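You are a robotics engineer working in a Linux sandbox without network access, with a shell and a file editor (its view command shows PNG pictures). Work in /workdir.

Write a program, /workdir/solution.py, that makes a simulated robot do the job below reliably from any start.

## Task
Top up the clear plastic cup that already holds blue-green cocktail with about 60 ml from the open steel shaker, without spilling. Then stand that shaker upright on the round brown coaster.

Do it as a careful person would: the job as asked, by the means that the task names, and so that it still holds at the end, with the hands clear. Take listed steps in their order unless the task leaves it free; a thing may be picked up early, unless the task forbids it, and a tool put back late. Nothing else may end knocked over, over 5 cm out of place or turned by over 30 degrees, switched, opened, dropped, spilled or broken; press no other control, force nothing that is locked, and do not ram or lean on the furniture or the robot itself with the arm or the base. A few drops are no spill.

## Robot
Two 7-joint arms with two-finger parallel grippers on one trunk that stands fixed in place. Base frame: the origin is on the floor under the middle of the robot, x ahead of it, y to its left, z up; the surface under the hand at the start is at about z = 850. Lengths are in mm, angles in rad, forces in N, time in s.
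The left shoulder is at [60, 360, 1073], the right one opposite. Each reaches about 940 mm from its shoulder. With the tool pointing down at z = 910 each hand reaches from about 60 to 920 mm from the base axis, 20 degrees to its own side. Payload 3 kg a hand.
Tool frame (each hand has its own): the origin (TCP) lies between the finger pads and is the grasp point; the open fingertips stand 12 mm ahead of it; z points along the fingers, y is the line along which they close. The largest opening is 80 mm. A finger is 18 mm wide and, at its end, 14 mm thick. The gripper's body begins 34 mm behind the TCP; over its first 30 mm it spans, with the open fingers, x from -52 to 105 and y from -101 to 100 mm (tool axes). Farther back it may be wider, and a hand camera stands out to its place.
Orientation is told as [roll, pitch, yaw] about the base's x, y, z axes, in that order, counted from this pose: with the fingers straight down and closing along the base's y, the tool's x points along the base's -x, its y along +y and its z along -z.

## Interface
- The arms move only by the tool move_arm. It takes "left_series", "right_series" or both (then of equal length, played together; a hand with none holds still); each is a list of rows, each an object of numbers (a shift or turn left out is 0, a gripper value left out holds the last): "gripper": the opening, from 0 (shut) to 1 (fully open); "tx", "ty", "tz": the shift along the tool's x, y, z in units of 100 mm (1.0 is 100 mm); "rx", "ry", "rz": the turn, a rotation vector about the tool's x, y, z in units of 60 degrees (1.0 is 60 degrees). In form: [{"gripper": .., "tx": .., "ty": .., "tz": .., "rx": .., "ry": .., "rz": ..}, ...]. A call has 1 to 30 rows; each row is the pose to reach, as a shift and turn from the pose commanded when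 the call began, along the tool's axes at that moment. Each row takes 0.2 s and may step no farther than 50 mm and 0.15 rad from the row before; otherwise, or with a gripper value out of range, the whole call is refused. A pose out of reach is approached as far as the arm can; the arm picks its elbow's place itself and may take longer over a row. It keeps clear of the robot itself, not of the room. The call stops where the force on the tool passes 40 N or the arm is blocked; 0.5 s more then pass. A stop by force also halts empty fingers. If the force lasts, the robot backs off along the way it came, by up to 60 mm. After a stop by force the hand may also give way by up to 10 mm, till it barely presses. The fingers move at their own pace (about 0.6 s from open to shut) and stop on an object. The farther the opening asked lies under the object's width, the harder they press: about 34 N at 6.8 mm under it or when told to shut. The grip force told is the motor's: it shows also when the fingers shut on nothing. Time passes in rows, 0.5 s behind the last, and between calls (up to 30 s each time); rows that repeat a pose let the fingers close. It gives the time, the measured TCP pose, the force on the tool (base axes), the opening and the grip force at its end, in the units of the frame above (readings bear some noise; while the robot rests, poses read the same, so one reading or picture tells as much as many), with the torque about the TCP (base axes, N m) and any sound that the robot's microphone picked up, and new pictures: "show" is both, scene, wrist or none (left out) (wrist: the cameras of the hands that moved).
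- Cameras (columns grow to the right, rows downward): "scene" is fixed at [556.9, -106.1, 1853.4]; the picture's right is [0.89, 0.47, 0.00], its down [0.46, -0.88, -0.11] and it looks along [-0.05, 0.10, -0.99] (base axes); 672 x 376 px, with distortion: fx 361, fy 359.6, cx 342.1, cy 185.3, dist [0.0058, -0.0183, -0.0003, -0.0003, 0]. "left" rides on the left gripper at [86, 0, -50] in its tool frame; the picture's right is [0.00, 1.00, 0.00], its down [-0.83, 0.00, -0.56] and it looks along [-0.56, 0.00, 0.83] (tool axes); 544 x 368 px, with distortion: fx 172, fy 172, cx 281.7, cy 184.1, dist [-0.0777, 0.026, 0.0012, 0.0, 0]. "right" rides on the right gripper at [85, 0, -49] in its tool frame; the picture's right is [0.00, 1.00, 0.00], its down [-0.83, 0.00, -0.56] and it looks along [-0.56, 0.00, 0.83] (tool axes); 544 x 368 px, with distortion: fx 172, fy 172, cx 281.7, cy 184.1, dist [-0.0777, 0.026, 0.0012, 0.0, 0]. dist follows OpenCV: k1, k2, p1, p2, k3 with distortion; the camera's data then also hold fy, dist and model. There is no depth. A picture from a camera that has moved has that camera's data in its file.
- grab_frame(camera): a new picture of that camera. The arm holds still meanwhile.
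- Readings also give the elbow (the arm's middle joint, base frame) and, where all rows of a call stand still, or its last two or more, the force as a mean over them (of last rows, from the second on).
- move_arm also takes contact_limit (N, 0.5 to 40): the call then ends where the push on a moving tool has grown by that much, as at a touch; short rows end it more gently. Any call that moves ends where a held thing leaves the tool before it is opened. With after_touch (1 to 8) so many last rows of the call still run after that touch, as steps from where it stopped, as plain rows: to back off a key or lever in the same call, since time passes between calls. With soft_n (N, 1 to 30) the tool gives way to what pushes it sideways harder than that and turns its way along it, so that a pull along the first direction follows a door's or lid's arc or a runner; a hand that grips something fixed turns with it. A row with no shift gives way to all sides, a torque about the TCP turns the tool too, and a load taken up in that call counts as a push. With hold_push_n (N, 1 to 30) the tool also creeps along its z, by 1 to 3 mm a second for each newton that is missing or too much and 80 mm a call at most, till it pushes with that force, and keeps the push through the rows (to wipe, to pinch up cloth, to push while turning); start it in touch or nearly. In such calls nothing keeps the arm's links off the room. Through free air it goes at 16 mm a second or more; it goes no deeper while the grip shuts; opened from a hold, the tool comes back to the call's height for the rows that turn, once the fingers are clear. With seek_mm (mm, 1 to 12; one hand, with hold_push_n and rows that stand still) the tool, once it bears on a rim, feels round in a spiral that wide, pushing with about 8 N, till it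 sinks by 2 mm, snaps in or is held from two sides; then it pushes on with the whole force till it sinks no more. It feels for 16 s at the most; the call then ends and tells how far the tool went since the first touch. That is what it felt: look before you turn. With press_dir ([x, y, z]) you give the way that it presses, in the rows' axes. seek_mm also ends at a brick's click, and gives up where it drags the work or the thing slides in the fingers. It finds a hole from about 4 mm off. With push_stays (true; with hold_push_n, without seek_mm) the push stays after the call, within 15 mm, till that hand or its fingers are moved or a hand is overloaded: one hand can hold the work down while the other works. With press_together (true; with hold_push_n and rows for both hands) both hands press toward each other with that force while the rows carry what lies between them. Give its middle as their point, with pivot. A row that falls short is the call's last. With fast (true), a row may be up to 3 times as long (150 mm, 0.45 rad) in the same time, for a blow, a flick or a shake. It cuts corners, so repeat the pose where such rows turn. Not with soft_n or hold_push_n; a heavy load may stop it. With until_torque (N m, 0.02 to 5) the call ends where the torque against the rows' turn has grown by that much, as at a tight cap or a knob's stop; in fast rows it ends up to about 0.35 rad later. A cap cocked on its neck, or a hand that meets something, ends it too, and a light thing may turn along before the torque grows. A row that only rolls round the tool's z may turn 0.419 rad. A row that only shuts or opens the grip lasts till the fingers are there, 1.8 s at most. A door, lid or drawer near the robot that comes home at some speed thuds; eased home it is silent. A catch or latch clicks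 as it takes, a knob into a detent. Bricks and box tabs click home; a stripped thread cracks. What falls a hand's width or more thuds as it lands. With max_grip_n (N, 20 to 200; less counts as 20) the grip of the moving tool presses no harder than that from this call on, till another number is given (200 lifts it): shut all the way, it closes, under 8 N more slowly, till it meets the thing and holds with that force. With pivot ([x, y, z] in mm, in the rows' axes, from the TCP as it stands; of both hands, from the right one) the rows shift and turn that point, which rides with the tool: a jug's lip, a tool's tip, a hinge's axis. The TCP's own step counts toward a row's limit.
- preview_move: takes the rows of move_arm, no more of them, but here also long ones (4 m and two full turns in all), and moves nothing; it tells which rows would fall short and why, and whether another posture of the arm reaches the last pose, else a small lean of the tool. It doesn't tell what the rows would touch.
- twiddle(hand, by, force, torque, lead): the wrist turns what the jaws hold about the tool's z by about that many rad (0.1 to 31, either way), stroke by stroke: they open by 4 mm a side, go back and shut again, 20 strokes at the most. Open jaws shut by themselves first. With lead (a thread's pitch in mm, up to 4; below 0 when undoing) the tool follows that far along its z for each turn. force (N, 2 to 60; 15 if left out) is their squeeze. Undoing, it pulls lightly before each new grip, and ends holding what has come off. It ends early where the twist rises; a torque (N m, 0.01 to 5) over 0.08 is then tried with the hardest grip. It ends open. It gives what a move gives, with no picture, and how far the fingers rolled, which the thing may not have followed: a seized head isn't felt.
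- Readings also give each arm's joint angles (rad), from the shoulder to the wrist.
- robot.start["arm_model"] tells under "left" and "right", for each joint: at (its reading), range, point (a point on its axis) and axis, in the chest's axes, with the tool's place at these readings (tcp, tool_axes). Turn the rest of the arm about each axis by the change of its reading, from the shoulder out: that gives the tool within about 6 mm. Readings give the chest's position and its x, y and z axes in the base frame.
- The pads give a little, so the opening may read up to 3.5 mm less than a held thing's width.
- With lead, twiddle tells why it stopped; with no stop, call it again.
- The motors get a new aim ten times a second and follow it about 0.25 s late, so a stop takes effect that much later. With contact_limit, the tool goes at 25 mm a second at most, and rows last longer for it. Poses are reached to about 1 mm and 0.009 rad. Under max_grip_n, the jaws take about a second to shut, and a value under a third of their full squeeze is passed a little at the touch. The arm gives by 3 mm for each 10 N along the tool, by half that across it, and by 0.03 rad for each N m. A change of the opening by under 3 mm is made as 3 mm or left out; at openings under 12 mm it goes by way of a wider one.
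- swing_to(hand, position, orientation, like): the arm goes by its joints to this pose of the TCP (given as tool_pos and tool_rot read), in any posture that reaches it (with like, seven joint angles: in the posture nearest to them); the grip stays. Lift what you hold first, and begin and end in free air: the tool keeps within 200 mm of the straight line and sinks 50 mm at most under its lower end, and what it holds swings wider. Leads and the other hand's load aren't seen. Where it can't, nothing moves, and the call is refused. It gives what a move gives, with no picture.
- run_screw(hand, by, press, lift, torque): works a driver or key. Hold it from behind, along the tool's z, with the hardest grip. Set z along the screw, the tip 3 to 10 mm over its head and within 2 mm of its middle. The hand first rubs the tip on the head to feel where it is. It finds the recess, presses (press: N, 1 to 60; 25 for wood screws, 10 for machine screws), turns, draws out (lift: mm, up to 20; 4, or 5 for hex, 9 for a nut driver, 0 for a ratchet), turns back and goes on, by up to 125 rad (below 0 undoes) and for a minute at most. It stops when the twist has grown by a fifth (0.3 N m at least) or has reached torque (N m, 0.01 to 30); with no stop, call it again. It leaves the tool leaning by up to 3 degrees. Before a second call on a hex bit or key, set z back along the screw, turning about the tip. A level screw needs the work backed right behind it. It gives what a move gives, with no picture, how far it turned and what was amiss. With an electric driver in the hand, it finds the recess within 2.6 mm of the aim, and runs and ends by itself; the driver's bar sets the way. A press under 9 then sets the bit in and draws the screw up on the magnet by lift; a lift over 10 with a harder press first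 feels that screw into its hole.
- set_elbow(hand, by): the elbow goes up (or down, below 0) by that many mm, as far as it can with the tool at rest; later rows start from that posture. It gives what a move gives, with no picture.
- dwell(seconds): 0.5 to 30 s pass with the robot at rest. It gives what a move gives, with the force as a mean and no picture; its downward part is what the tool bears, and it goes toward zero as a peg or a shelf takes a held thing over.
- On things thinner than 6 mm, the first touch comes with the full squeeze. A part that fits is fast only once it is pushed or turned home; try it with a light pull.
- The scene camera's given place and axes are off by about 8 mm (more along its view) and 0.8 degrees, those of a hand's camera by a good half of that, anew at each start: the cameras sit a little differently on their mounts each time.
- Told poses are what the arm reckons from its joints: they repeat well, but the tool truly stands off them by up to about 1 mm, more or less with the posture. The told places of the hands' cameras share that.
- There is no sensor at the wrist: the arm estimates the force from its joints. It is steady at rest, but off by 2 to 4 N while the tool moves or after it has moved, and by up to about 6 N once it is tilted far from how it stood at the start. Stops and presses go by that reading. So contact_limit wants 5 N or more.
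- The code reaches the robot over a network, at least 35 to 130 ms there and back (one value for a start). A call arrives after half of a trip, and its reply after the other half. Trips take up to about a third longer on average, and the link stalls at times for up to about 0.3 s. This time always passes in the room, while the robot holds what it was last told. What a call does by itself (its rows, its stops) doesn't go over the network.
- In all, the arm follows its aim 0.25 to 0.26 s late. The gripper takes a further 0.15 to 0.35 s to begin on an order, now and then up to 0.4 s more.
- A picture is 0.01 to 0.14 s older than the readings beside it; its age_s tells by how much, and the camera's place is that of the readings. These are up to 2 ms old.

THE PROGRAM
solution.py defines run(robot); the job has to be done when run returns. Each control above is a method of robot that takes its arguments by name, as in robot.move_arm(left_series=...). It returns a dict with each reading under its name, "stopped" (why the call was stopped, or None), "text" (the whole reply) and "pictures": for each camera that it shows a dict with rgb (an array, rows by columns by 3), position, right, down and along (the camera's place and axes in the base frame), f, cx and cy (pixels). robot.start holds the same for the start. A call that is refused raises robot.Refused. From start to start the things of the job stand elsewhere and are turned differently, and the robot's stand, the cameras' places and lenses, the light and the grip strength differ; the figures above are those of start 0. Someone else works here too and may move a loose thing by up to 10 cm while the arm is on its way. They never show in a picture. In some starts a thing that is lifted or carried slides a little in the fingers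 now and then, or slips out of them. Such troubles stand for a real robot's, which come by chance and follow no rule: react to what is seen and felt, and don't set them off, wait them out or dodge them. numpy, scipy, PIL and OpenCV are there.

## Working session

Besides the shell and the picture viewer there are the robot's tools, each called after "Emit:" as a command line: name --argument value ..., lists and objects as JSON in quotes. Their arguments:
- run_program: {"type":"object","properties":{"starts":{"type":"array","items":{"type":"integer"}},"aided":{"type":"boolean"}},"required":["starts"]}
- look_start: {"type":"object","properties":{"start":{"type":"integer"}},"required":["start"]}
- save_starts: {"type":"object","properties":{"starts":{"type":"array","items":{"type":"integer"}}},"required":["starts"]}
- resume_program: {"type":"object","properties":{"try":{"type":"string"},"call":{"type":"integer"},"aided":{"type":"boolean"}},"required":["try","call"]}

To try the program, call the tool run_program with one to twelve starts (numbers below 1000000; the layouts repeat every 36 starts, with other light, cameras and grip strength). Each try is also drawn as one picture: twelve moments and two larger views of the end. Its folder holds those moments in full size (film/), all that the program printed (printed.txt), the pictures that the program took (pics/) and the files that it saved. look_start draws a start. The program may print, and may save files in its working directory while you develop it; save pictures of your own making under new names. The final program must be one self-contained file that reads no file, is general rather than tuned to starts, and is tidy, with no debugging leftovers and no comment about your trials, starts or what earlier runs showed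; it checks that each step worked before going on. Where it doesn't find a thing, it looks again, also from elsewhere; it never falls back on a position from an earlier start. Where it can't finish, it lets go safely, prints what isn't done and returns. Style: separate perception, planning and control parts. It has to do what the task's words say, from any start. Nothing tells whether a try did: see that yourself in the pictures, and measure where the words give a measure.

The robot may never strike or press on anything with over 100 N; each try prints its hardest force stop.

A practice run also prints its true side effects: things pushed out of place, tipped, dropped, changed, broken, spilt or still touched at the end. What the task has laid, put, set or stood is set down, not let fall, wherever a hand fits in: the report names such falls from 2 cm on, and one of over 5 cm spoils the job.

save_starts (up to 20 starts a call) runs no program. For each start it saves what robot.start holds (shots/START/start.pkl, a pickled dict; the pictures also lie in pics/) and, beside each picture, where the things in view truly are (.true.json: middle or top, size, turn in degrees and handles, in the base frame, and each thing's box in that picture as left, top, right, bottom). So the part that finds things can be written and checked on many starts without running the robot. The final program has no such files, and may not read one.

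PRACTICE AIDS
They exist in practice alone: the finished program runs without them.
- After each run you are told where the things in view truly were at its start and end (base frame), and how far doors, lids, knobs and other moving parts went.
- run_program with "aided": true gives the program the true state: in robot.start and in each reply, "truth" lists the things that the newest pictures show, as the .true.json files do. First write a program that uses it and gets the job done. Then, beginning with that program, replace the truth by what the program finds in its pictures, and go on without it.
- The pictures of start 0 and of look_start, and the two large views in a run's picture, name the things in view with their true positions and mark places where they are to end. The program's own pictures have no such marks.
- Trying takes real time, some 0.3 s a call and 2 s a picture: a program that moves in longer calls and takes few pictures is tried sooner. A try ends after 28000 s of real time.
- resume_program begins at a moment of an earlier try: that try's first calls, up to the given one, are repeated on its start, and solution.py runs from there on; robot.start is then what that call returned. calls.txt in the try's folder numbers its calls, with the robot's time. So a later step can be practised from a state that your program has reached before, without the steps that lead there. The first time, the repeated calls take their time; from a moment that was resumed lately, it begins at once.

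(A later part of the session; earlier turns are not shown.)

```bash
cd /workdir && cat src/b_see.py
```

```text
# ======================================================================================
# Perception
# ======================================================================================

# The outline of an open finger's dark pad as the hand's camera sees it, in the tool frame.
PAD_CORNERS = np.array([(8.1, 49.7, 11.1), (8.1, 40.9, 11.1), (2.0, 36.6, 7.8),
                        (-10.8, 40.9, -3.3), (-10.8, 49.7, -3.3), (8.1, 49.7, -3.3)])
MOUTH_R = 42.2  # the dark opening of the shaker
SEARCH_AREA = ((250.0, 1100.0), (-700.0, 750.0))
COUNTER_AREA = ((500.0, 1000.0), (-500.0, 500.0))  # surely on the counter
GRID = 4.0


def cup_radius(z):
    """Inner radius of the cup at a height."""
    return 35.8 - 0.16 * (CUP_RIM_Z - z)


def cup_volume(low, high):
    """What the cup holds between two levels."""
    a, b = cup_radius(low), cup_radius(high)
    return np.pi * (high - low) * (a * a + a * b + b * b) / 3e3


class View:
    """A picture, the camera that took it, and balls that cover the robot's parts before it.

    error is how far off a place seen in it may be, as a share of its distance.
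    """

    def __init__(self, picture, shift=0.0, blockers=None, error=0.03):
        self.rgb = picture["rgb"].astype(np.float32)
        self.position = np.array(picture["position"], float) + shift
        self.axes = np.array([picture["right"], picture["down"], picture["along"]], float)
        self.focal = np.array([picture["f"], picture.get("fy", picture["f"])], float)
        self.middle = np.array([picture["cx"], picture["cy"]], float)
        self.dist = np.array(picture.get("dist", np.zeros(5)), float)
        self.size = np.array(self.rgb.shape[1::-1])
        self.blockers, self.error = blockers, error
        self.white = None

    def project(self, points):
        """Pixels of points; those far outside the field of view land well off the picture."""
        local = (points - self.position) @ self.axes.T
        x, y = np.moveaxis(local[..., :2] / np.maximum(local[..., 2:], 1e-3), -1, 0)
        k1, k2, p1, p2, k3 = self.dist
        r2 = np.minimum(x * x + y * y, 1.2 * ((self.size / 2 / self.focal) ** 2).sum())
        radial = 1 + r2 * (k1 + r2 * (k2 + r2 * k3))
        bent = np.stack([x * (radial + 2 * p1 * y) + p2 * (r2 + 2 * x * x),
                         y * (radial + 2 * p2 * x) + p1 * (r2 + 2 * y * y)], axis=-1)
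        return np.where(local[..., 2:] > 1e-3, np.clip(bent * self.focal + self.middle, -9e3, 9e3), -9e3)

    def doubt(self, point):
        return self.error * np.linalg.norm(point - self.position)

    def sees(self, points):
        """Which points are in the picture and not behind the robot."""
        pixels = self.project(points)
        seen = ((pixels > 2) & (pixels < self.size - 3)).all(axis=-1)
        if self.blockers is not None:
            seen &= ~sight_blocked(self.position, points, *self.blockers)
        return seen

    @staticmethod
    def sample(image, pixels):
        u, v = (pixels[..., i].astype(np.float32) for i in (0, 1))
        return cv2.remap(image, u, v, cv2.INTER_LINEAR, borderMode=cv2.BORDER_REPLICATE)

    def colours(self):
        """Red, green and blue as shares of the counter's colour, which takes out the light's cast."""
        if self.white is None:
            counter = plane_grid(COUNTER_AREA, TABLE_Z, 15.0)
            found = self.sample(self.rgb, self.project(counter))[self.sees(counter)]
            self.white = np.median(found if len(found) > 50 else self.rgb.reshape(-1, 3), axis=0)
        return np.moveaxis(cv2.GaussianBlur(self.rgb, (0, 0), 0.7) / np.maximum(self.white, 1), -1, 0)


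def sight_blocked(eye, points, centres, radii):
    """Which lines from the eye to points pass through a ball (but for those round the eye)."""
    offsets = centres - eye
    ranges = np.linalg.norm(offsets, axis=1)
    offsets, ranges, radii = (a[ranges > radii + 20] for a in (offsets, ranges, radii))
    lengths = np.linalg.norm(points - eye, axis=-1, keepdims=True)
    ahead = (points - eye) / lengths @ offsets.T
    return ((ahead > 0) & (ahead < lengths) & (ranges ** 2 - ahead ** 2 < radii ** 2)).any(axis=-1)


def plane_grid(area, z, step):
    x, y = np.meshgrid(np.arange(*area[0], step), np.arange(*area[1], step), indexing="ij")
    return np.stack([x, y, np.full_like(x, z)], axis=-1)


def darkness(view):
    return 1.0 - view.colours().mean(axis=0)


def turquoise(view):
    red, green, blue = view.colours()
    return np.minimum(green, blue) - red


def cork(view):
    red, _, blue = view.colours()
    return (red - blue) / (red + blue + 0.2)


@dataclass
class Disc:
    """The level disc by which a thing is known: its colour, where that begins and is sure, its size."""

    colour: object
    faint: float
    sure: float
    radius: float
    z: float


DISCS = {"shaker": Disc(darkness, 0.40, 0.55, MOUTH_R, TABLE_Z + SHAKER_HEIGHT),
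         "cup": Disc(turquoise, 0.12, 0.35, 28.0, 872.0),
         "coaster": Disc(cork, 0.09, 0.17, COASTER_R, COASTER_Z)}


def disc_evidence(view, disc, grid):
    """For each place of the grid: how much the view shows the disc there and something else round it."""
    likeness = np.clip((disc.colour(view) - disc.faint) / (disc.sure - disc.faint), 0, 1)
    seen = view.sees(grid).astype(np.float32)
    likeness = view.sample(likeness.astype(np.float32), view.project(grid)) * seen
    half = int((disc.radius + 24) / GRID)
    span = np.hypot(*np.mgrid[-half:half + 1, -half:half + 1]) * GRID
    means = []
    for shape, least in ((span < disc.radius, 0.7), ((span > disc.radius + 6) & (span < disc.radius + 22), 0.3)):
        kernel = (shape / shape.sum()).astype(np.float32)
        total, cover = (cv2.filter2D(a, -1, kernel, borderType=cv2.BORDER_CONSTANT) for a in (likeness, seen))
        means.append(total / np.maximum(cover, least))
    return np.maximum(0.0, means[0] - 1.5 * means[1])


def search_disc(views, disc):
    """The rough middle of the disc that the views show, or None."""
    grid = plane_grid(SEARCH_AREA, disc.z, GRID)
    evidence = [disc_evidence(view, disc, grid) for view in views]
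    # The cameras disagree by a centimetre or so.
    total = sum(cv2.dilate(e, np.ones((5, 5))) + 0.2 * e for e in evidence)
    best = np.unravel_index(total.argmax(), total.shape)
    return grid[best] if total[best] > 0.4 else None


@dataclass
class Fit:
    values: np.ndarray
    share: float  # of the outline, found where it should be


def find_edges(view, image, outlines, reach, least):
    """Where the image falls most steeply across closed outlines: pixels, normals, and which count."""
    pixels = view.project(outlines)
    tangents = np.roll(pixels, -1, axis=-2) - np.roll(pixels, 1, axis=-2)
    normals = unit(tangents[..., ::-1] * [1, -1] + 1e-9)
    outward = pixels - view.project(outlines.mean(axis=-2, keepdims=True))
    normals *= np.sign((normals * outward).sum(axis=-1, keepdims=True))
    pixels, normals = pixels.reshape(-1, 2), normals.reshape(-1, 2)
    steps = np.arange(-reach - 1.5, reach + 1.6, 0.25)
    profiles = view.sample(image, pixels[:, None] + steps[:, None] * normals[:, None])
    drops = cv2.GaussianBlur(profiles[:, :-12] - profiles[:, 12:], (7, 1), 1.5)
    best, rows = drops[:, 1:-1].argmax(axis=1) + 1, np.arange(len(drops))
    before, peak, after = (drops[rows, best + i] for i in (-1, 0, 1))
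    offsets = steps[best + 6] + 0.125 * (after - before) / np.maximum(2 * peak - before - after, 1e-6)
    good = (peak > least) & (peak >= before) & (peak >= after)
    return pixels + offsets[:, None] * normals, normals, good


def fit_outline(view, image, outline_of, guess, spread, reaches, least, usable=None):
    """Fit an outline with some free values to the edge of a bright patch of the image.

    spread says how far each value may be from its guess; usable picks the points to go by.
    """
    image = np.ascontiguousarray(image, np.float32)
    guess = values = np.array(guess, float)
    for reach in reaches:
        outline = outline_of(values)
        edges, normals, good = find_edges(view, image, outline, reach, least)
        good &= np.ravel(view.sees(outline) & (True if usable is None else usable(outline)))
        if good.sum() < 8:
            return Fit(guess, 0.0)

        def misses(trial):
            across = ((view.project(outline_of(trial)).reshape(-1, 2) - edges) * normals).sum(axis=1)
            return np.r_[across[good], 0.5 * (trial - guess) / spread]

        values = least_squares(misses, values, loss="cauchy", f_scale=max(0.4, reach / 5), x_scale=spread).x
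    return Fit(values, (np.abs(misses(values)[:good.sum()]) < 0.9).sum() / len(good))


def fit_disc(view, disc, guess, doubt, shaker=None, z_spread=0.01):
    """The middle of a disc that lies within doubt of the guess; shaker is what may stand before it."""
    ring = circle(np.zeros(3), disc.radius, 90)
    reach = max(3.0, doubt * view.focal[0] / np.linalg.norm(guess - view.position))
    return fit_outline(view, disc.colour(view), lambda middle: middle + ring, guess,
                       np.array([50.0, 50.0, z_spread]), (reach, max(2.5, reach / 2), 2.5, 2.0),
                       0.5 * (disc.sure - disc.faint), lambda points: clear_of(view, shaker, points, 2.0))


@dataclass
class Sighting:
    place: np.ndarray
    doubt: float


def find_disc(views, disc, expected=None, shaker=None):
    """Where the views show a disc, or None. One that is mostly hidden is only found where expected."""
    rough = search_disc(views, disc)
    for guess in (rough, expected):
        if guess is not None:
            for view in sorted(views, key=lambda view: view.doubt(guess)):
                fit = fit_disc(view, disc, on_level(guess, disc.z), 10.0 + 0.4 * view.doubt(guess), shaker)
                if fit.share > (0.45 if shaker is None else 0.3):
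                    return Sighting(fit.values, view.doubt(guess))
    return None if rough is None else Sighting(rough, 35.0)


def camera_shift(picture, tcp, tool):
    """How far a hand's camera is from its told place, in the tool frame, going by the open pads.

    None if the pads do not stand out clearly in this picture.
    """
    view = View(picture)
    image = -np.log(cv2.GaussianBlur(view.rgb.mean(axis=2), (0, 0), 0.7) + 10.0)
    sides = np.roll(PAD_CORNERS, -1, axis=0) - PAD_CORNERS
    pad = (PAD_CORNERS[:, None] + (np.arange(6)[:, None] + 0.5) / 6 * sides[:, None]).reshape(-1, 3)

    def pads(shift, size=1.0):
        outline = pad.mean(axis=0) + size * (pad - pad.mean(axis=0))
        return tcp + (np.stack([outline, outline * [1, -1, 1]]) - shift) @ tool.T

    shifts = np.mgrid[-14:15:2, -10:11:2, -16:17:2].reshape(3, -1).T.astype(float)
    inside, outside = (view.sample(image, view.project(pads(shifts[:, None, None], size)).reshape(len(shifts), -1, 2))
                       for size in (0.75, 1.25))
    rough = shifts[np.clip(inside - outside, -0.5, 0.5).mean(axis=1).argmax()]
    fit = fit_outline(view, image, pads, rough, np.full(3, 10.0), (3.0, 2.0), 0.12)
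    return fit.values if fit.share > 0.65 else None


def through_mouth(view, cup, points):
    """Which points in the cup are seen through its open top, and not through its wall."""
    share = (CUP_RIM_Z - points[:, 2]) / (view.position[2] - points[:, 2])
    crossing = points + share[:, None] * (view.position - points)
    return np.linalg.norm(crossing[:, :2] - cup[:2], axis=1) < CUP_RIM_R - 5.0


def clear_of(view, solid, points, margin):
    """Which points lie by margin pixels beside the picture of a convex solid, given by points on it."""
    if solid is None:
        return np.ones(len(points), bool)
    hull = cv2.convexHull(view.project(solid).astype(np.float32))
    return np.array([cv2.pointPolygonTest(hull, (float(u), float(v)), True) < -margin
                     for u, v in view.project(points)])


def fit_drink(view, guess, spread, reaches, shaker=None):
    """The middle of the drink's surface in the cup; shaker is what may stand before it."""
    ring = circle(np.zeros(3), 1.0, 120)

    def usable(points):
        return through_mouth(view, points.mean(axis=0), points) & clear_of(view, shaker, points, 4.0)

    return fit_outline(view, turquoise(view), lambda middle: middle + cup_radius(middle[2]) * ring,
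                       guess, np.array(spread, float), reaches, 0.1, usable)


def fit_grip(view, tcp, tool, grip):
    """How the shaker sits in the hand at that pose, going by its mouth, which lacks red."""
    image = 1.0 - np.minimum(view.colours()[0], 0.8)

    def mouth(values):
        trial = Grip(*values)
        return tcp + circle(trial.rim, MOUTH_R, 90, trial.axis) @ tool.T

    scale = view.focal[0] / np.linalg.norm(tcp + tool @ grip.rim - view.position)
    return fit_outline(view, image, mouth, astuple(grip), np.array([6.0, 2.0, 0.1]),
                       (18.0 * scale, 8.0 * scale, 3.0, 2.0), 0.15)


def plain_spots(views):
    """Places on the counter that are well clear of lanes, buttons and things."""
    grid = plane_grid(SEARCH_AREA, TABLE_Z, GRID)
    marked, known = np.zeros(grid.shape[:2], bool), np.zeros(grid.shape[:2], bool)
    for view in views:
        grey = view.sample(view.colours().mean(axis=0), view.project(grid))
        detail = cv2.GaussianBlur(grey, (0, 0), 1.0) - cv2.GaussianBlur(grey, (0, 0), 3.0)
        near = np.linalg.norm(grid - view.position, axis=-1) < 3.6 * view.focal[0]
        seen = cv2.erode((view.sees(grid) & near).astype(np.uint8), np.ones((5, 5))) > 0
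        marked |= seen & ~known & ((np.abs(detail) > 0.03) | (grey < 0.6))
        known |= seen
    room = cv2.distanceTransform((known & ~marked).astype(np.uint8), cv2.DIST_L2, 5) * GRID
    lowest, highest = np.transpose(COUNTER_AREA)
    inside = ((grid[..., :2] > lowest) & (grid[..., :2] < highest)).all(axis=-1)
    ridge = inside & (room >= 55.0) & (room >= cv2.dilate(room, np.ones((5, 5))) - 3.0)
    spots = []
    for spot in grid[ridge][np.argsort(-room[ridge])]:
        if all(apart(spot, taken) > 80.0 for taken in spots):
            spots.append(spot)
    return spots
```

```bash
cd /workdir && cat src/c_plan.py
```

```text
# ======================================================================================
# Planning
# ======================================================================================

# Balls that cover the hand and the wrist, in the tool frame: x, y, z, radius, wanted clearance.
HAND_BALLS = np.array(
    [(0, 0, z, 47, 6) for z in (-125, -165, -205, -250)]
    + [(0, y, -125, 33, 8) for y in (-65, 65)]
    + [(0, y, -57, 25, 8) for y in (-80, -40, 0, 40, 80)]
    + [(0, y, -80, 30, 8) for y in (-74, 0, 74)]
    + [(-36, 0, -57, 17, 1), (91, 0, -63, 22, 6), (52, 0, -80, 14, 6)]
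    + [(0, y, z, 14, 5) for y in (-48, 48) for z in (0, -22)], float)
LINK_RADII = np.array([65, 65, 62, 62, 62, 62, 62, 45, 42, 45, 60, 55], float)
LINK_CLEARANCE = 8.0
FORE_LINKS = 5  # balls from this one on may come near the arm's own pedestal
ARM_GAP = 25.0  # kept between the two arms
CEILING_Z = 1680.0
MAST = (-160.0, 0.0, 45.0, 2000.0)

PARK = {"right": np.array([400.0, -470.0, 1230.0]), "left": np.array([400.0, 470.0, 1230.0])}
LOW_CARRY, HIGH_CARRY = 30.0, 100.0  # height of the shaker's foot over the counter
MAX_TILT = np.radians(92.0)
# The way into a grasp: how far short of it and how far over it the hand is at each station.
FAR_LOOK, NEAR_LOOK, LINED_UP = (90.0, 170.0), (45.0, 40.0), (35.0, 0.0)
WAY_OUT = [LINED_UP, NEAR_LOOK, (60.0, 80.0), (75.0, 125.0), FAR_LOOK]
WAY_IN = WAY_OUT[::-1] + [(0.0, 0.0)]
SEARCH_PLACES = ((620.0, -220.0), (620.0, 220.0), (850.0, -150.0), (850.0, 250.0), (500.0, -480.0), (500.0, 500.0))
RELAY_PLACE = (620.0, 0.0)  # both hands reach well round here

SEEK_STEP, FLOW_STEP = 3.0, 1.1  # degrees of tilt between two pictures, before and while it flows
USUAL_FLOW = 10.0  # ml/s at such steps
AFTERFLOW_S = 0.85  # the stream runs on for this long after the picture on which it is stopped
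ROW_SECONDS = 0.2


class Arm:
    """Kinematics of one arm; every method works on many postures at once."""

    def __init__(self, start, hand):
        model = start["arm_model"][hand]
        chest, chest_axes = np.array(start["chest position"]), np.array(start["chest axes"])
        self.hand = hand
        self.zero = np.array(model["at"])
        self.low, self.high = np.array(model["range"]).T
        self.points = np.array(model["point"]) @ chest_axes + chest
        self.axes = unit(np.array(model["axis"]) @ chest_axes)
        self.tcp = np.array(model["tcp"]) @ chest_axes + chest
        self.tool = (np.array(model["tool_axes"]) @ chest_axes).T
        self.skews = np.cross(np.eye(3), self.axes[:, None, :])
        self.shoulder = self.points[1]
        self.forearm_sign = np.sign(self.axes[4] @ (self.points[4] - self.points[3]))
        self.inward = -np.sign(self.shoulder[1])
        self.rest = self.pursue(self.zero[None], PARK[hand][None], TOOL_DOWN[None], 40)[0][0]

    def forward(self, joints):
        """TCP, tool axes, and the points and directions of the joints' axes."""
        count = len(joints)
        rot, shift = np.tile(np.eye(3), (count, 1, 1)), np.zeros((count, 3))
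        points, axes = np.empty((count, 7, 3)), np.empty((count, 7, 3))
        for i, skew in enumerate(self.skews):
            points[:, i], axes[:, i] = rot @ self.points[i] + shift, rot @ self.axes[i]
            angle = (joints[:, i] - self.zero[i])[:, None, None]
            rot = rot @ (np.eye(3) + np.sin(angle) * skew + (1 - np.cos(angle)) * (skew @ skew))
            shift = points[:, i] - rot @ self.points[i]
        return rot @ self.tcp + shift, rot @ self.tool, points, axes

    def pursue(self, joints, tcp, tool, rounds):
        """Go for poses with the least joint motion, as the robot does. Also tells which arrived."""
        lever = 300.0
        for done in range(rounds + 1):
            at, now, points, axes = self.forward(joints)
            twist = np.cross(now, tool, axis=1).sum(axis=2) / 2
            cosine = ((now * tool).sum(axis=(1, 2)) - 1) / 2
            sine = np.linalg.norm(twist, axis=1) + 1e-9
            error = np.hstack([(tcp - at) / lever, twist * (np.arctan2(sine, cosine) / sine)[:, None]])
            if done == rounds:
                return joints, np.linalg.norm(error, axis=1) < 0.006
            columns = np.concatenate([np.cross(axes, at[:, None] - points) / lever, axes], axis=2)
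            gram = columns.transpose(0, 2, 1) @ columns + 1e-3 * np.eye(6)
            step = (columns @ np.linalg.solve(gram, error[..., None]))[..., 0]
            step /= np.maximum(1.0, np.abs(step).max(axis=1, keepdims=True) / 0.5)
            joints = np.clip(joints + step, self.low, self.high)

    def postures(self, tcp, tool, seeds):
        """Various postures for each pose: the index of the pose, and the joint angles."""
        index = np.repeat(np.arange(len(tcp)), seeds)
        middle, spread = (self.low + self.high) / 2, (self.high - self.low) / 2
        spread = spread * [0.55, 0.6, 0.6, 0.6, 0.95, 0.7, 0.7]
        guesses = middle + spread * np.random.default_rng(0).uniform(-1, 1, (len(index), 7))
        joints, arrived = self.pursue(guesses, tcp[index], tool[index], 30)
        arrived &= self.slack(joints) > 0.1
        return index[arrived], joints[arrived]

    def slack(self, joints):
        return np.minimum(joints - self.low, self.high - joints).min(axis=1)

    def balls(self, joints, grip=None):
        """Centres, radii and wanted clearances of balls that cover the arm and what it holds."""
        tcp, tool, points, axes = self.forward(joints)
        shoulder, upper, elbow, wrist = (points[:, i] for i in (1, 2, 3, 4))
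        along, across = axes[:, 4] * self.forearm_sign, axes[:, 5] * self.inward
        links = [(shoulder + upper) / 2, upper, elbow + 45 * axes[:, 3], elbow - 45 * axes[:, 3]]
        links += [wrist - back * along + aside * across for back, aside in
                  ((384, 0), (320, 0), (260, 0), (190, 50), (130, 80), (65, 90), (0, 78), (0, 0))]
        hand = HAND_BALLS
        if grip is not None:
            wall = grip.outline()
            hand = np.vstack([hand, np.hstack([wall, np.tile([2.0, 2.0], (len(wall), 1))])])
        centres = tcp[:, None] + hand[:, :3] @ tool.transpose(0, 2, 1)
        return (np.concatenate([np.stack(links, axis=1), centres], axis=1),
                np.r_[LINK_RADII, hand[:, 3]],
                np.r_[np.full(len(links), LINK_CLEARANCE), hand[:, 4]])

    def body(self, postures, grip=None):
        """Centres and radii of balls that cover the arm in all of some postures."""
        centres, radii, _ = self.balls(np.atleast_2d(postures), grip)
        return centres.reshape(-1, 3), np.tile(radii, len(centres))


def gap_to_post(centres, post):
    """Distance of points from an upright cylinder given as x, y, radius, top."""
    x, y, radius, top = post
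    aside = np.hypot(centres[..., 0] - x, centres[..., 1] - y) - radius
    over = centres[..., 2] - top
    return np.hypot(np.maximum(aside, 0), np.maximum(over, 0)) + np.minimum(np.maximum(aside, over), 0)


def cup_posts(cup):
    """The cup, and the carriage that it stands on."""
    return [(cup[0], cup[1], CUP_RIM_R, CUP_RIM_Z), (cup[0], cup[1], 80.0, TABLE_Z + 14.0)]


def shaker_posts(shaker):
    return [(shaker[0], shaker[1], SHAKER_RIM_R + 2.0, shaker[2] + SHAKER_HEIGHT)]


class Room:
    """What one arm has to keep clear of: the counter, things on it, and the other arm."""

    def __init__(self, arm, posts, rival):
        self.arm, self.posts, self.rival = arm, list(posts) + [MAST], rival

    def adding(self, posts):
        return Room(self.arm, self.posts[:-1] + list(posts), self.rival)

    def clearance(self, joints, grip=None):
        """The least gap beyond the wanted clearance, for each posture."""
        centres, radii, wanted = self.arm.balls(joints, grip)
        gaps = np.minimum(CEILING_Z - centres[..., 2], 1e3)
        for post in self.posts:
            gaps = np.minimum(gaps, gap_to_post(centres, post))
        pedestal = (*self.arm.shoulder[:2], 95.0, self.arm.shoulder[2] + 75.0)
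        gaps[:, FORE_LINKS:] = np.minimum(gaps[:, FORE_LINKS:], gap_to_post(centres[:, FORE_LINKS:], pedestal))
        places, sizes = self.rival
        squares = (centres ** 2).sum(-1)[..., None] - 2 * centres @ places.T + (places ** 2).sum(-1)
        gaps = np.minimum(gaps, (np.sqrt(np.maximum(squares, 0)) - sizes).min(axis=-1) - ARM_GAP)
        gaps = gaps - radii - wanted
        # The hand's height over the counter is set by the paths themselves; it only may not touch.
        over = centres[..., 2] - TABLE_Z - radii
        links = len(LINK_RADII)
        gaps[:, :links] = np.minimum(gaps[:, :links], over[:, :links] - LINK_CLEARANCE)
        return np.where(over[:, links:].min(axis=1) < -4.0, -np.inf, gaps.min(axis=1))

    def follow(self, joints, path, grip=None, leeway=0.0):
        """Play paths (TCP and tool axes by candidate and step): last postures, and costs.

        The cost is infinite where the arm would touch something or not get there, and grows near
        obstacles, the joints' ends and postures in which the joints have to race.
        """
        tcp, tool = path
        joints, cost = joints.copy(), np.zeros(len(joints))
        for step in range(tcp.shape[1]):
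            live = np.flatnonzero(np.isfinite(cost))
            if not len(live):
                break
            at, now = self.arm.forward(joints[live])[:2]
            length = (np.linalg.norm(tcp[live, step] - at, axis=1) / 300
                      + np.linalg.norm(tool[live, step] - now, axis=(1, 2)) / 1.4 + 0.02)
            reached, arrived = self.arm.pursue(joints[live], tcp[live, step], tool[live, step], 4)
            race = np.abs(reached - joints[live]).max(axis=1) / length
            slack, gap = self.arm.slack(reached), self.clearance(reached, grip)
            strain = (np.maximum(0, 1 - slack / 0.4) ** 2 + np.maximum(0, 1 - gap / 20) ** 2
                      + np.maximum(0, race / 4 - 0.4) ** 2)
            strain[~arrived | (slack < 0.04) | (gap < -leeway) | (race > 7)] = np.inf
            joints[live], cost[live] = reached, np.maximum(cost[live], strain)
        return joints, cost

    def swing_cost(self, begin, ends, grip=None):
        """Cost of going by the joints from one posture to each of some others."""
        shares = np.linspace(0, 1, 13)
        joints = (begin + shares[:, None, None] * (ends - begin)).reshape(-1, 7)
        gap = self.clearance(joints, grip).reshape(len(shares), -1)[1:].min(axis=0)
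        tcp = self.arm.forward(joints)[0].reshape(len(shares), -1, 3)
        line = tcp[0] + shares[:, None, None] * (tcp[-1] - tcp[0])
        stray = np.linalg.norm(tcp - line, axis=-1).max(axis=0)
        sink = np.minimum(tcp[0, :, 2], tcp[-1, :, 2]) - tcp[..., 2].min(axis=0)
        cost = 0.02 * np.abs(ends - begin).sum(axis=1) + np.maximum(0, 1 - gap / 40) ** 2
        return np.where((gap > 5) & (stray < 190) & (sink < 45), cost, np.inf)


# ---- Paths: each gives the TCP and the tool axes, by candidate and step ----

def single(path):
    """The path of the first candidate."""
    return path[0][0], path[1][0]


def approach_path(foot, azimuth, stations):
    """Poses at stations (short of, over) on the way into a grasp of the shaker standing at foot."""
    tcp, tool = Grip().upright_pose(foot, azimuth)
    short, over = np.array(stations, float).T
    tcp = tcp[:, None] - short[:, None] * heading(azimuth)[:, None] + over[:, None] * UP
    return tcp, np.repeat(tool[:, None], len(short), axis=1)


def carry_path(grip, foot, azimuth, goal, goal_azimuth, height, steps=12):
    """The upright shaker goes up to the height of travel, across, and to its goal."""
    shares = np.r_[np.linspace(0, 1, steps + 1), 1.0]
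    feet = foot[:, None] + shares[:, None] * (goal - foot)[:, None]
    feet[:, :-1, 2] = TABLE_Z + height[:, None]
    return grip.upright_pose(feet, azimuth[:, None] + shares * wrap(goal_azimuth - azimuth)[:, None])


def pour_path(grip, cup, azimuth, aside, tilts):
    """The shaker leans by tilts toward azimuth + aside, with its lip coming over the cup."""
    tilts = np.asarray(tilts, float)
    way = heading(azimuth + aside)[:, None]
    lean = turn(np.cross(UP, way) * tilts[:, None])
    tool = lean @ side_axes(azimuth, GRASP_PITCH)[:, None]
    axis, outward = tool @ grip.axis, (lean @ way[..., None])[..., 0]
    lip = tool @ grip.rim + SHAKER_RIM_R * unit(np.cross(axis, np.cross(outward, axis)))
    degrees = np.degrees(tilts)
    before = np.interp(degrees, [0, 20, 45, 55], [70, 52, 12, 4])
    over = np.interp(degrees, [0, 20, 45, 55, 65, 75, 85], [101, 88, 48, 36, 27, 20, 14])
    tcp = on_level(cup, CUP_RIM_Z) - before[:, None] * way + over[:, None] * UP - lip
    lowest = ((tcp[..., 2, None] + tool[..., 2, :] @ HAND_BALLS[:, :3].T) - HAND_BALLS[:, 3]).min(axis=-1)
    tcp[..., 2] += np.maximum(0.0, TABLE_Z + 12.0 - lowest)
    return tcp, tool


def pour_start(grip, cup, azimuth, aside):
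    """Where the shaker's foot is before it begins to lean."""
    tcp, tool = pour_path(grip, cup, azimuth, aside, [0.0])
    return tcp[:, 0] + tool[:, 0] @ grip.stand


def timed_poses(pose, path, stride, twist):
    """Poses from one pose on through a path, no more than stride and twist apart, easing in and out."""
    tcp = np.vstack([pose[0], path[0]])
    tool = np.concatenate([pose[1][None], np.reshape(path[1], (-1, 3, 3))])
    turns = rotvec_of(tool[:-1].transpose(0, 2, 1) @ tool[1:])
    rows = np.maximum(np.linalg.norm(np.diff(tcp, axis=0), axis=1) / stride, np.linalg.norm(turns, axis=1) / twist)
    clock = np.r_[0.0, np.cumsum(rows + 1e-6)]
    paces = np.ones(int(np.ceil(clock[-1])))
    if len(paces) > 2:
        paces = np.r_[0.5, paces, 0.5]
    place = np.interp(np.cumsum(paces) / paces.sum() * clock[-1], clock, np.arange(len(clock)))
    leg = np.minimum(place.astype(int), len(turns) - 1)
    share = (place - leg)[:, None]
    return tcp[leg] + share * (tcp[leg + 1] - tcp[leg]), tool[leg] @ turn(share * turns[leg])


def rows_still_to_pour(readings):
    """For how many more rows the stream should run, or None if there is time for another reading.

    The readings are times and amounts poured, from the last one before the stream began.
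    """
    times, amounts = np.transpose(readings[1:][-3:] if len(readings) > 2 else readings)
    if len(times) < 2:
        flow, interval = USUAL_FLOW, 1.0
    else:
        interval = np.ptp(times) / (len(times) - 1)
        flow = max((amounts[-1] - amounts[0]) / np.ptp(times), 1.0 if len(readings) > 2 else USUAL_FLOW)
    seconds = (POUR_ML - amounts[-1]) / flow - AFTERFLOW_S
    return None if seconds > interval else int(round(max(0.0, seconds) / ROW_SECONDS))


# ---- Search: options are grown step by step, and the best ones kept ----

class Options(dict):
    """Named arrays with one row for each way of doing the steps planned so far."""

    def __len__(self):
        return len(self["cost"])

    def rows(self, index):
        return Options({name: column[index] for name, column in self.items()})

    def branch(self, **choices):
        """Every row with every combination of the choices."""
        grid = np.meshgrid(np.arange(len(self)), *choices.values(), indexing="ij")
        grown = self.rows(grid[0].ravel())
        grown.update({name: column.ravel() for name, column in zip(choices, grid[1:])})
        return grown

    def best(self, count=None, per=None, each=1):
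        """The feasible rows, cheapest first; at most `each` for one value of the columns `per`."""
        order = np.argsort(self["cost"])
        order = order[np.isfinite(self["cost"][order])]
        if per:
            taken, kept = {}, []
            for row in order:
                key = tuple(round(float(self[name][row]), 3) for name in per)
                taken[key] = taken.get(key, 0) + 1
                if taken[key] <= each:
                    kept.append(row)
            order = np.array(kept, int)
        return self.rows(order[:count])

    def follow(self, room, path, grip=None):
        self["joints"], cost = room.follow(self["joints"], path, grip)
        self["cost"] = self["cost"] + cost

    def carry(self, room, grip, goal, azimuth, height, steps):
        """Go on by carrying the shaker to a goal. Lifting it from where it is needs no check."""
        tcp, tool = carry_path(grip, self["foot"], self["azimuth"], goal, azimuth, height, steps)
        self.follow(room, (tcp[:, 1:], tool[:, 1:]), grip)
        self["cost"] += 0.25 * (height > LOW_CARRY) + 0.05 * np.abs(wrap(azimuth - self["azimuth"]))
        self["foot"], self["azimuth"] = goal, azimuth


def holding_options(joints, foot, azimuth):
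    """The one option of an arm that already holds the shaker."""
    return Options(joints=joints[None], foot=foot[None], azimuth=np.array([azimuth]), cost=np.zeros(1))


def plan_grasps(room, foot):
    """Ways to swing from rest to the shaker and take it."""
    arm = room.arm
    azimuths = bearing(arm.shoulder, foot) + np.radians(np.arange(-120, 121, 10))
    tcp, tool = approach_path(foot, azimuths, [FAR_LOOK])
    index, postures = arm.postures(tcp[:, 0], tool[:, 0], 40)
    options = Options(joints=postures, entry=postures, grasp=azimuths[index], azimuth=azimuths[index],
                      foot=np.tile(foot, (len(index), 1)), cost=np.zeros(len(index)))
    options.follow(room, approach_path(foot, options["grasp"], WAY_IN + [(0.0, LOW_CARRY)]))
    options = options.best()
    if not len(options):
        return options
    options["cost"] += room.adding(shaker_posts(foot)).swing_cost(arm.rest, options["entry"])
    options["elbow"] = np.round(options["joints"][:, [0, 4]] @ [1.0, 0.01] * 2)
    return options.best(per=("grasp", "elbow")).best(48, per=("grasp",), each=4)


def plan_pours(room, options, grip, cup, watcher_shoulder):
    """Ways to go on by carrying the shaker to the cup and leaning it toward the watching arm."""
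    azimuths = bearing(room.arm.shoulder, cup) + np.radians(np.arange(-90, 91, 15))
    options = options.branch(pour=azimuths, aside=np.radians([-90, -75, -60, -45, 45, 60, 75, 90]),
                             to_cup=[LOW_CARRY, HIGH_CARRY])
    away = np.abs(wrap(options["pour"] + options["aside"] - bearing(cup, watcher_shoulder)))
    options["cost"] += 0.3 * np.maximum(0, away - 1.2) + 0.3 * np.abs(np.abs(options["aside"]) - 1.25)
    options = options.rows((away < np.radians(125)) & (np.abs(wrap(options["pour"] - options["azimuth"])) < 2.2))
    options.carry(room, grip, pour_start(grip, cup, options["pour"], options["aside"]), options["pour"],
                  options["to_cup"], 8)
    options = options.best(900)
    options["upright"] = options["joints"]
    tilts = np.linspace(0, MAX_TILT, 10)[1:]
    options.follow(room, pour_path(grip, cup, options["pour"], options["aside"], tilts), grip)
    options["joints"] = options["upright"]
    return options.best()


def plan_placings(room, options, grip, spot):
    """Ways to go on by standing the shaker on the spot, letting go and drawing back."""
    azimuths = bearing(room.arm.shoulder, spot) + np.radians(np.arange(-100, 101, 10))
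    options = options.branch(place=azimuths, to_spot=[LOW_CARRY, HIGH_CARRY])
    options.carry(room, grip, np.tile(spot, (len(options), 1)), options["place"], options["to_spot"], 12)
    options = options.best(300)
    options["placed"] = options["joints"]
    options.follow(room, approach_path(spot, options["place"], WAY_OUT))
    return options.best()


@dataclass
class Course:
    """A way to take the shaker, and how many of the steps after that this hand cannot do."""

    hand: str
    plan: Options
    left_over: int


def plan_course(arms, foot, cup, coaster, pouring):
    """The grasp from which one hand gets farthest with what is still to do, or None."""
    courses = []
    for hand, arm in arms.items():
        rival = arms[other(hand)]
        room = Room(arm, cup_posts(cup), rival.body(rival.rest))
        steps = [lambda ways: plan_placings(room, ways, Grip(), coaster)]
        if pouring:
            steps.insert(0, lambda ways: plan_pours(room, ways, Grip(), cup, rival.shoulder)
                         .best(40, per=("pour", "aside"), each=2))
        options = plan_grasps(room, foot)
        while steps and len(options):
            further = steps[0](options)
            if not len(further):
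                break
            options, steps = further, steps[1:]
        if len(options):
            courses.append(Course(hand, options.rows([0]), len(steps)))
    return min(courses, key=lambda course: (course.left_over, course.plan["cost"][0]), default=None)


def postures_along(arm, joints, path):
    """The postures of an arm at the steps of one path."""
    postures = [joints]
    for tcp, tool in zip(*path):
        postures.append(arm.pursue(postures[-1][None], tcp[None], tool[None], 6)[0][0])
    return np.array(postures)


@dataclass
class Subject:
    """What a camera is to look at: a target, points that should show, and from where to look."""

    target: np.ndarray
    sights: np.ndarray
    side: float
    ranges: tuple
    dips: tuple


@dataclass
class Lookout:
    """Where a free hand watches from, and the posture and pose over it by which it comes and goes."""

    entry: np.ndarray
    above: tuple
    post: tuple


def plan_lookout(room, mount, subject, blockers):
    """A pose from which the camera (mount: its place and axes in the tool frame) sees the subject, or None."""
    stances = ((12, 1), (24, 1), (40, 1), (65, -1), (85, -1))  # the fingers' dip; camera on top or beneath
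    options = Options(cost=np.zeros(1)).branch(
        off_side=np.radians(np.arange(-80, 81, 16)), range=subject.ranges, dip=np.radians(subject.dips),
        stance=np.arange(len(stances)), squint=np.radians([-25, 0, 25]))
    side, dip = subject.side + options["off_side"], options["dip"][:, None]
    tools = [side_axes(side + np.pi + options["squint"], np.radians(pitch)) * [roll, roll, 1] for pitch, roll in stances]
    tool = options["tool"] = np.array(tools)[options["stance"], np.arange(len(options))]
    eyes = subject.target + options["range"][:, None] * (heading(side) * np.cos(dip) + UP * np.sin(dip))
    options["tcp"] = eyes - tool @ mount[0]
    options["above"] = options["tcp"] + 110.0 * UP + 40.0 * heading(side)
    right, down, along = np.moveaxis((subject.sights - eyes[:, None]) @ tool @ mount[1].T, -1, 0)
    fingers = np.where(np.abs(right) < 0.28 * along, 0.6, 0.25)
    shown = (np.abs(right) < 1.25 * along) & (down > -0.95 * along) & (down < fingers * along)
    shown &= ~np.array([sight_blocked(eye, subject.sights, *blockers) for eye in eyes])
    missed = 1.0 - shown.mean(axis=1)
    options["cost"] = (3 * missed + options["range"] / 250 + 0.3 * np.abs(options["squint"])
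                       + 0.15 * options["off_side"] ** 2)
    candidates = options.rows(missed < 0.55).best()
    for first in range(0, len(candidates), 400):
        options = candidates.rows(slice(first, first + 400))
        index, postures = room.arm.postures(options["above"], options["tool"], 5)
        options = options.rows(index)
        options["joints"] = options["entry"] = postures
        shares = np.linspace(0, 1, 4)[:, None]
        tcp = options["above"][:, None] + shares * (options["tcp"] - options["above"])[:, None]
        options.follow(room, (tcp, np.repeat(options["tool"][:, None], len(shares), axis=1)))
        options = options.best(200)
        if len(options):
            options["cost"] += room.swing_cost(room.arm.rest, options["entry"])
            best = options.best(1)
            if len(best):
                return Lookout(best["entry"][0], (best["above"][0], best["tool"][0]), (best["tcp"][0], best["tool"][0]))
    return None


def plan_watched_pour(room, watcher, mount, holding, grip, cup, coaster):
    """A way to pour, if possible one that leads on to the coaster, and a lookout for the watching arm."""
    arm = room.arm
    pours = plan_pours(room, holding, grip, cup, watcher.shoulder)
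    for options in (plan_placings(room, pours.best(30), grip, coaster), pours):
        options = options.best(6, per=("pour", "aside"))
        for plan in map(options.rows, np.arange(len(options))[:, None]):
            tcp, tool = single(pour_path(grip, cup, plan["pour"], plan["aside"], np.radians([20, 45, 70, 90])))
            postures = postures_along(arm, plan["upright"][0], (tcp, tool))
            mouths = [tcp[i] + circle(grip.rim, SHAKER_RIM_R, 6, grip.axis) @ tool[i].T for i in (1, 2)]
            target = on_level(cup, 880.0)
            subject = Subject(target, np.vstack([circle(target, 30.0, 16)] + mouths),
                              plan["pour"][0] + plan["aside"][0], (190.0, 230.0, 280.0), (54, 59))
            lookout = plan_lookout(Room(watcher, cup_posts(cup), arm.body(postures, grip)), mount, subject,
                                   arm.body(postures[-2:]))
            if lookout:
                return plan, lookout
    return None
```

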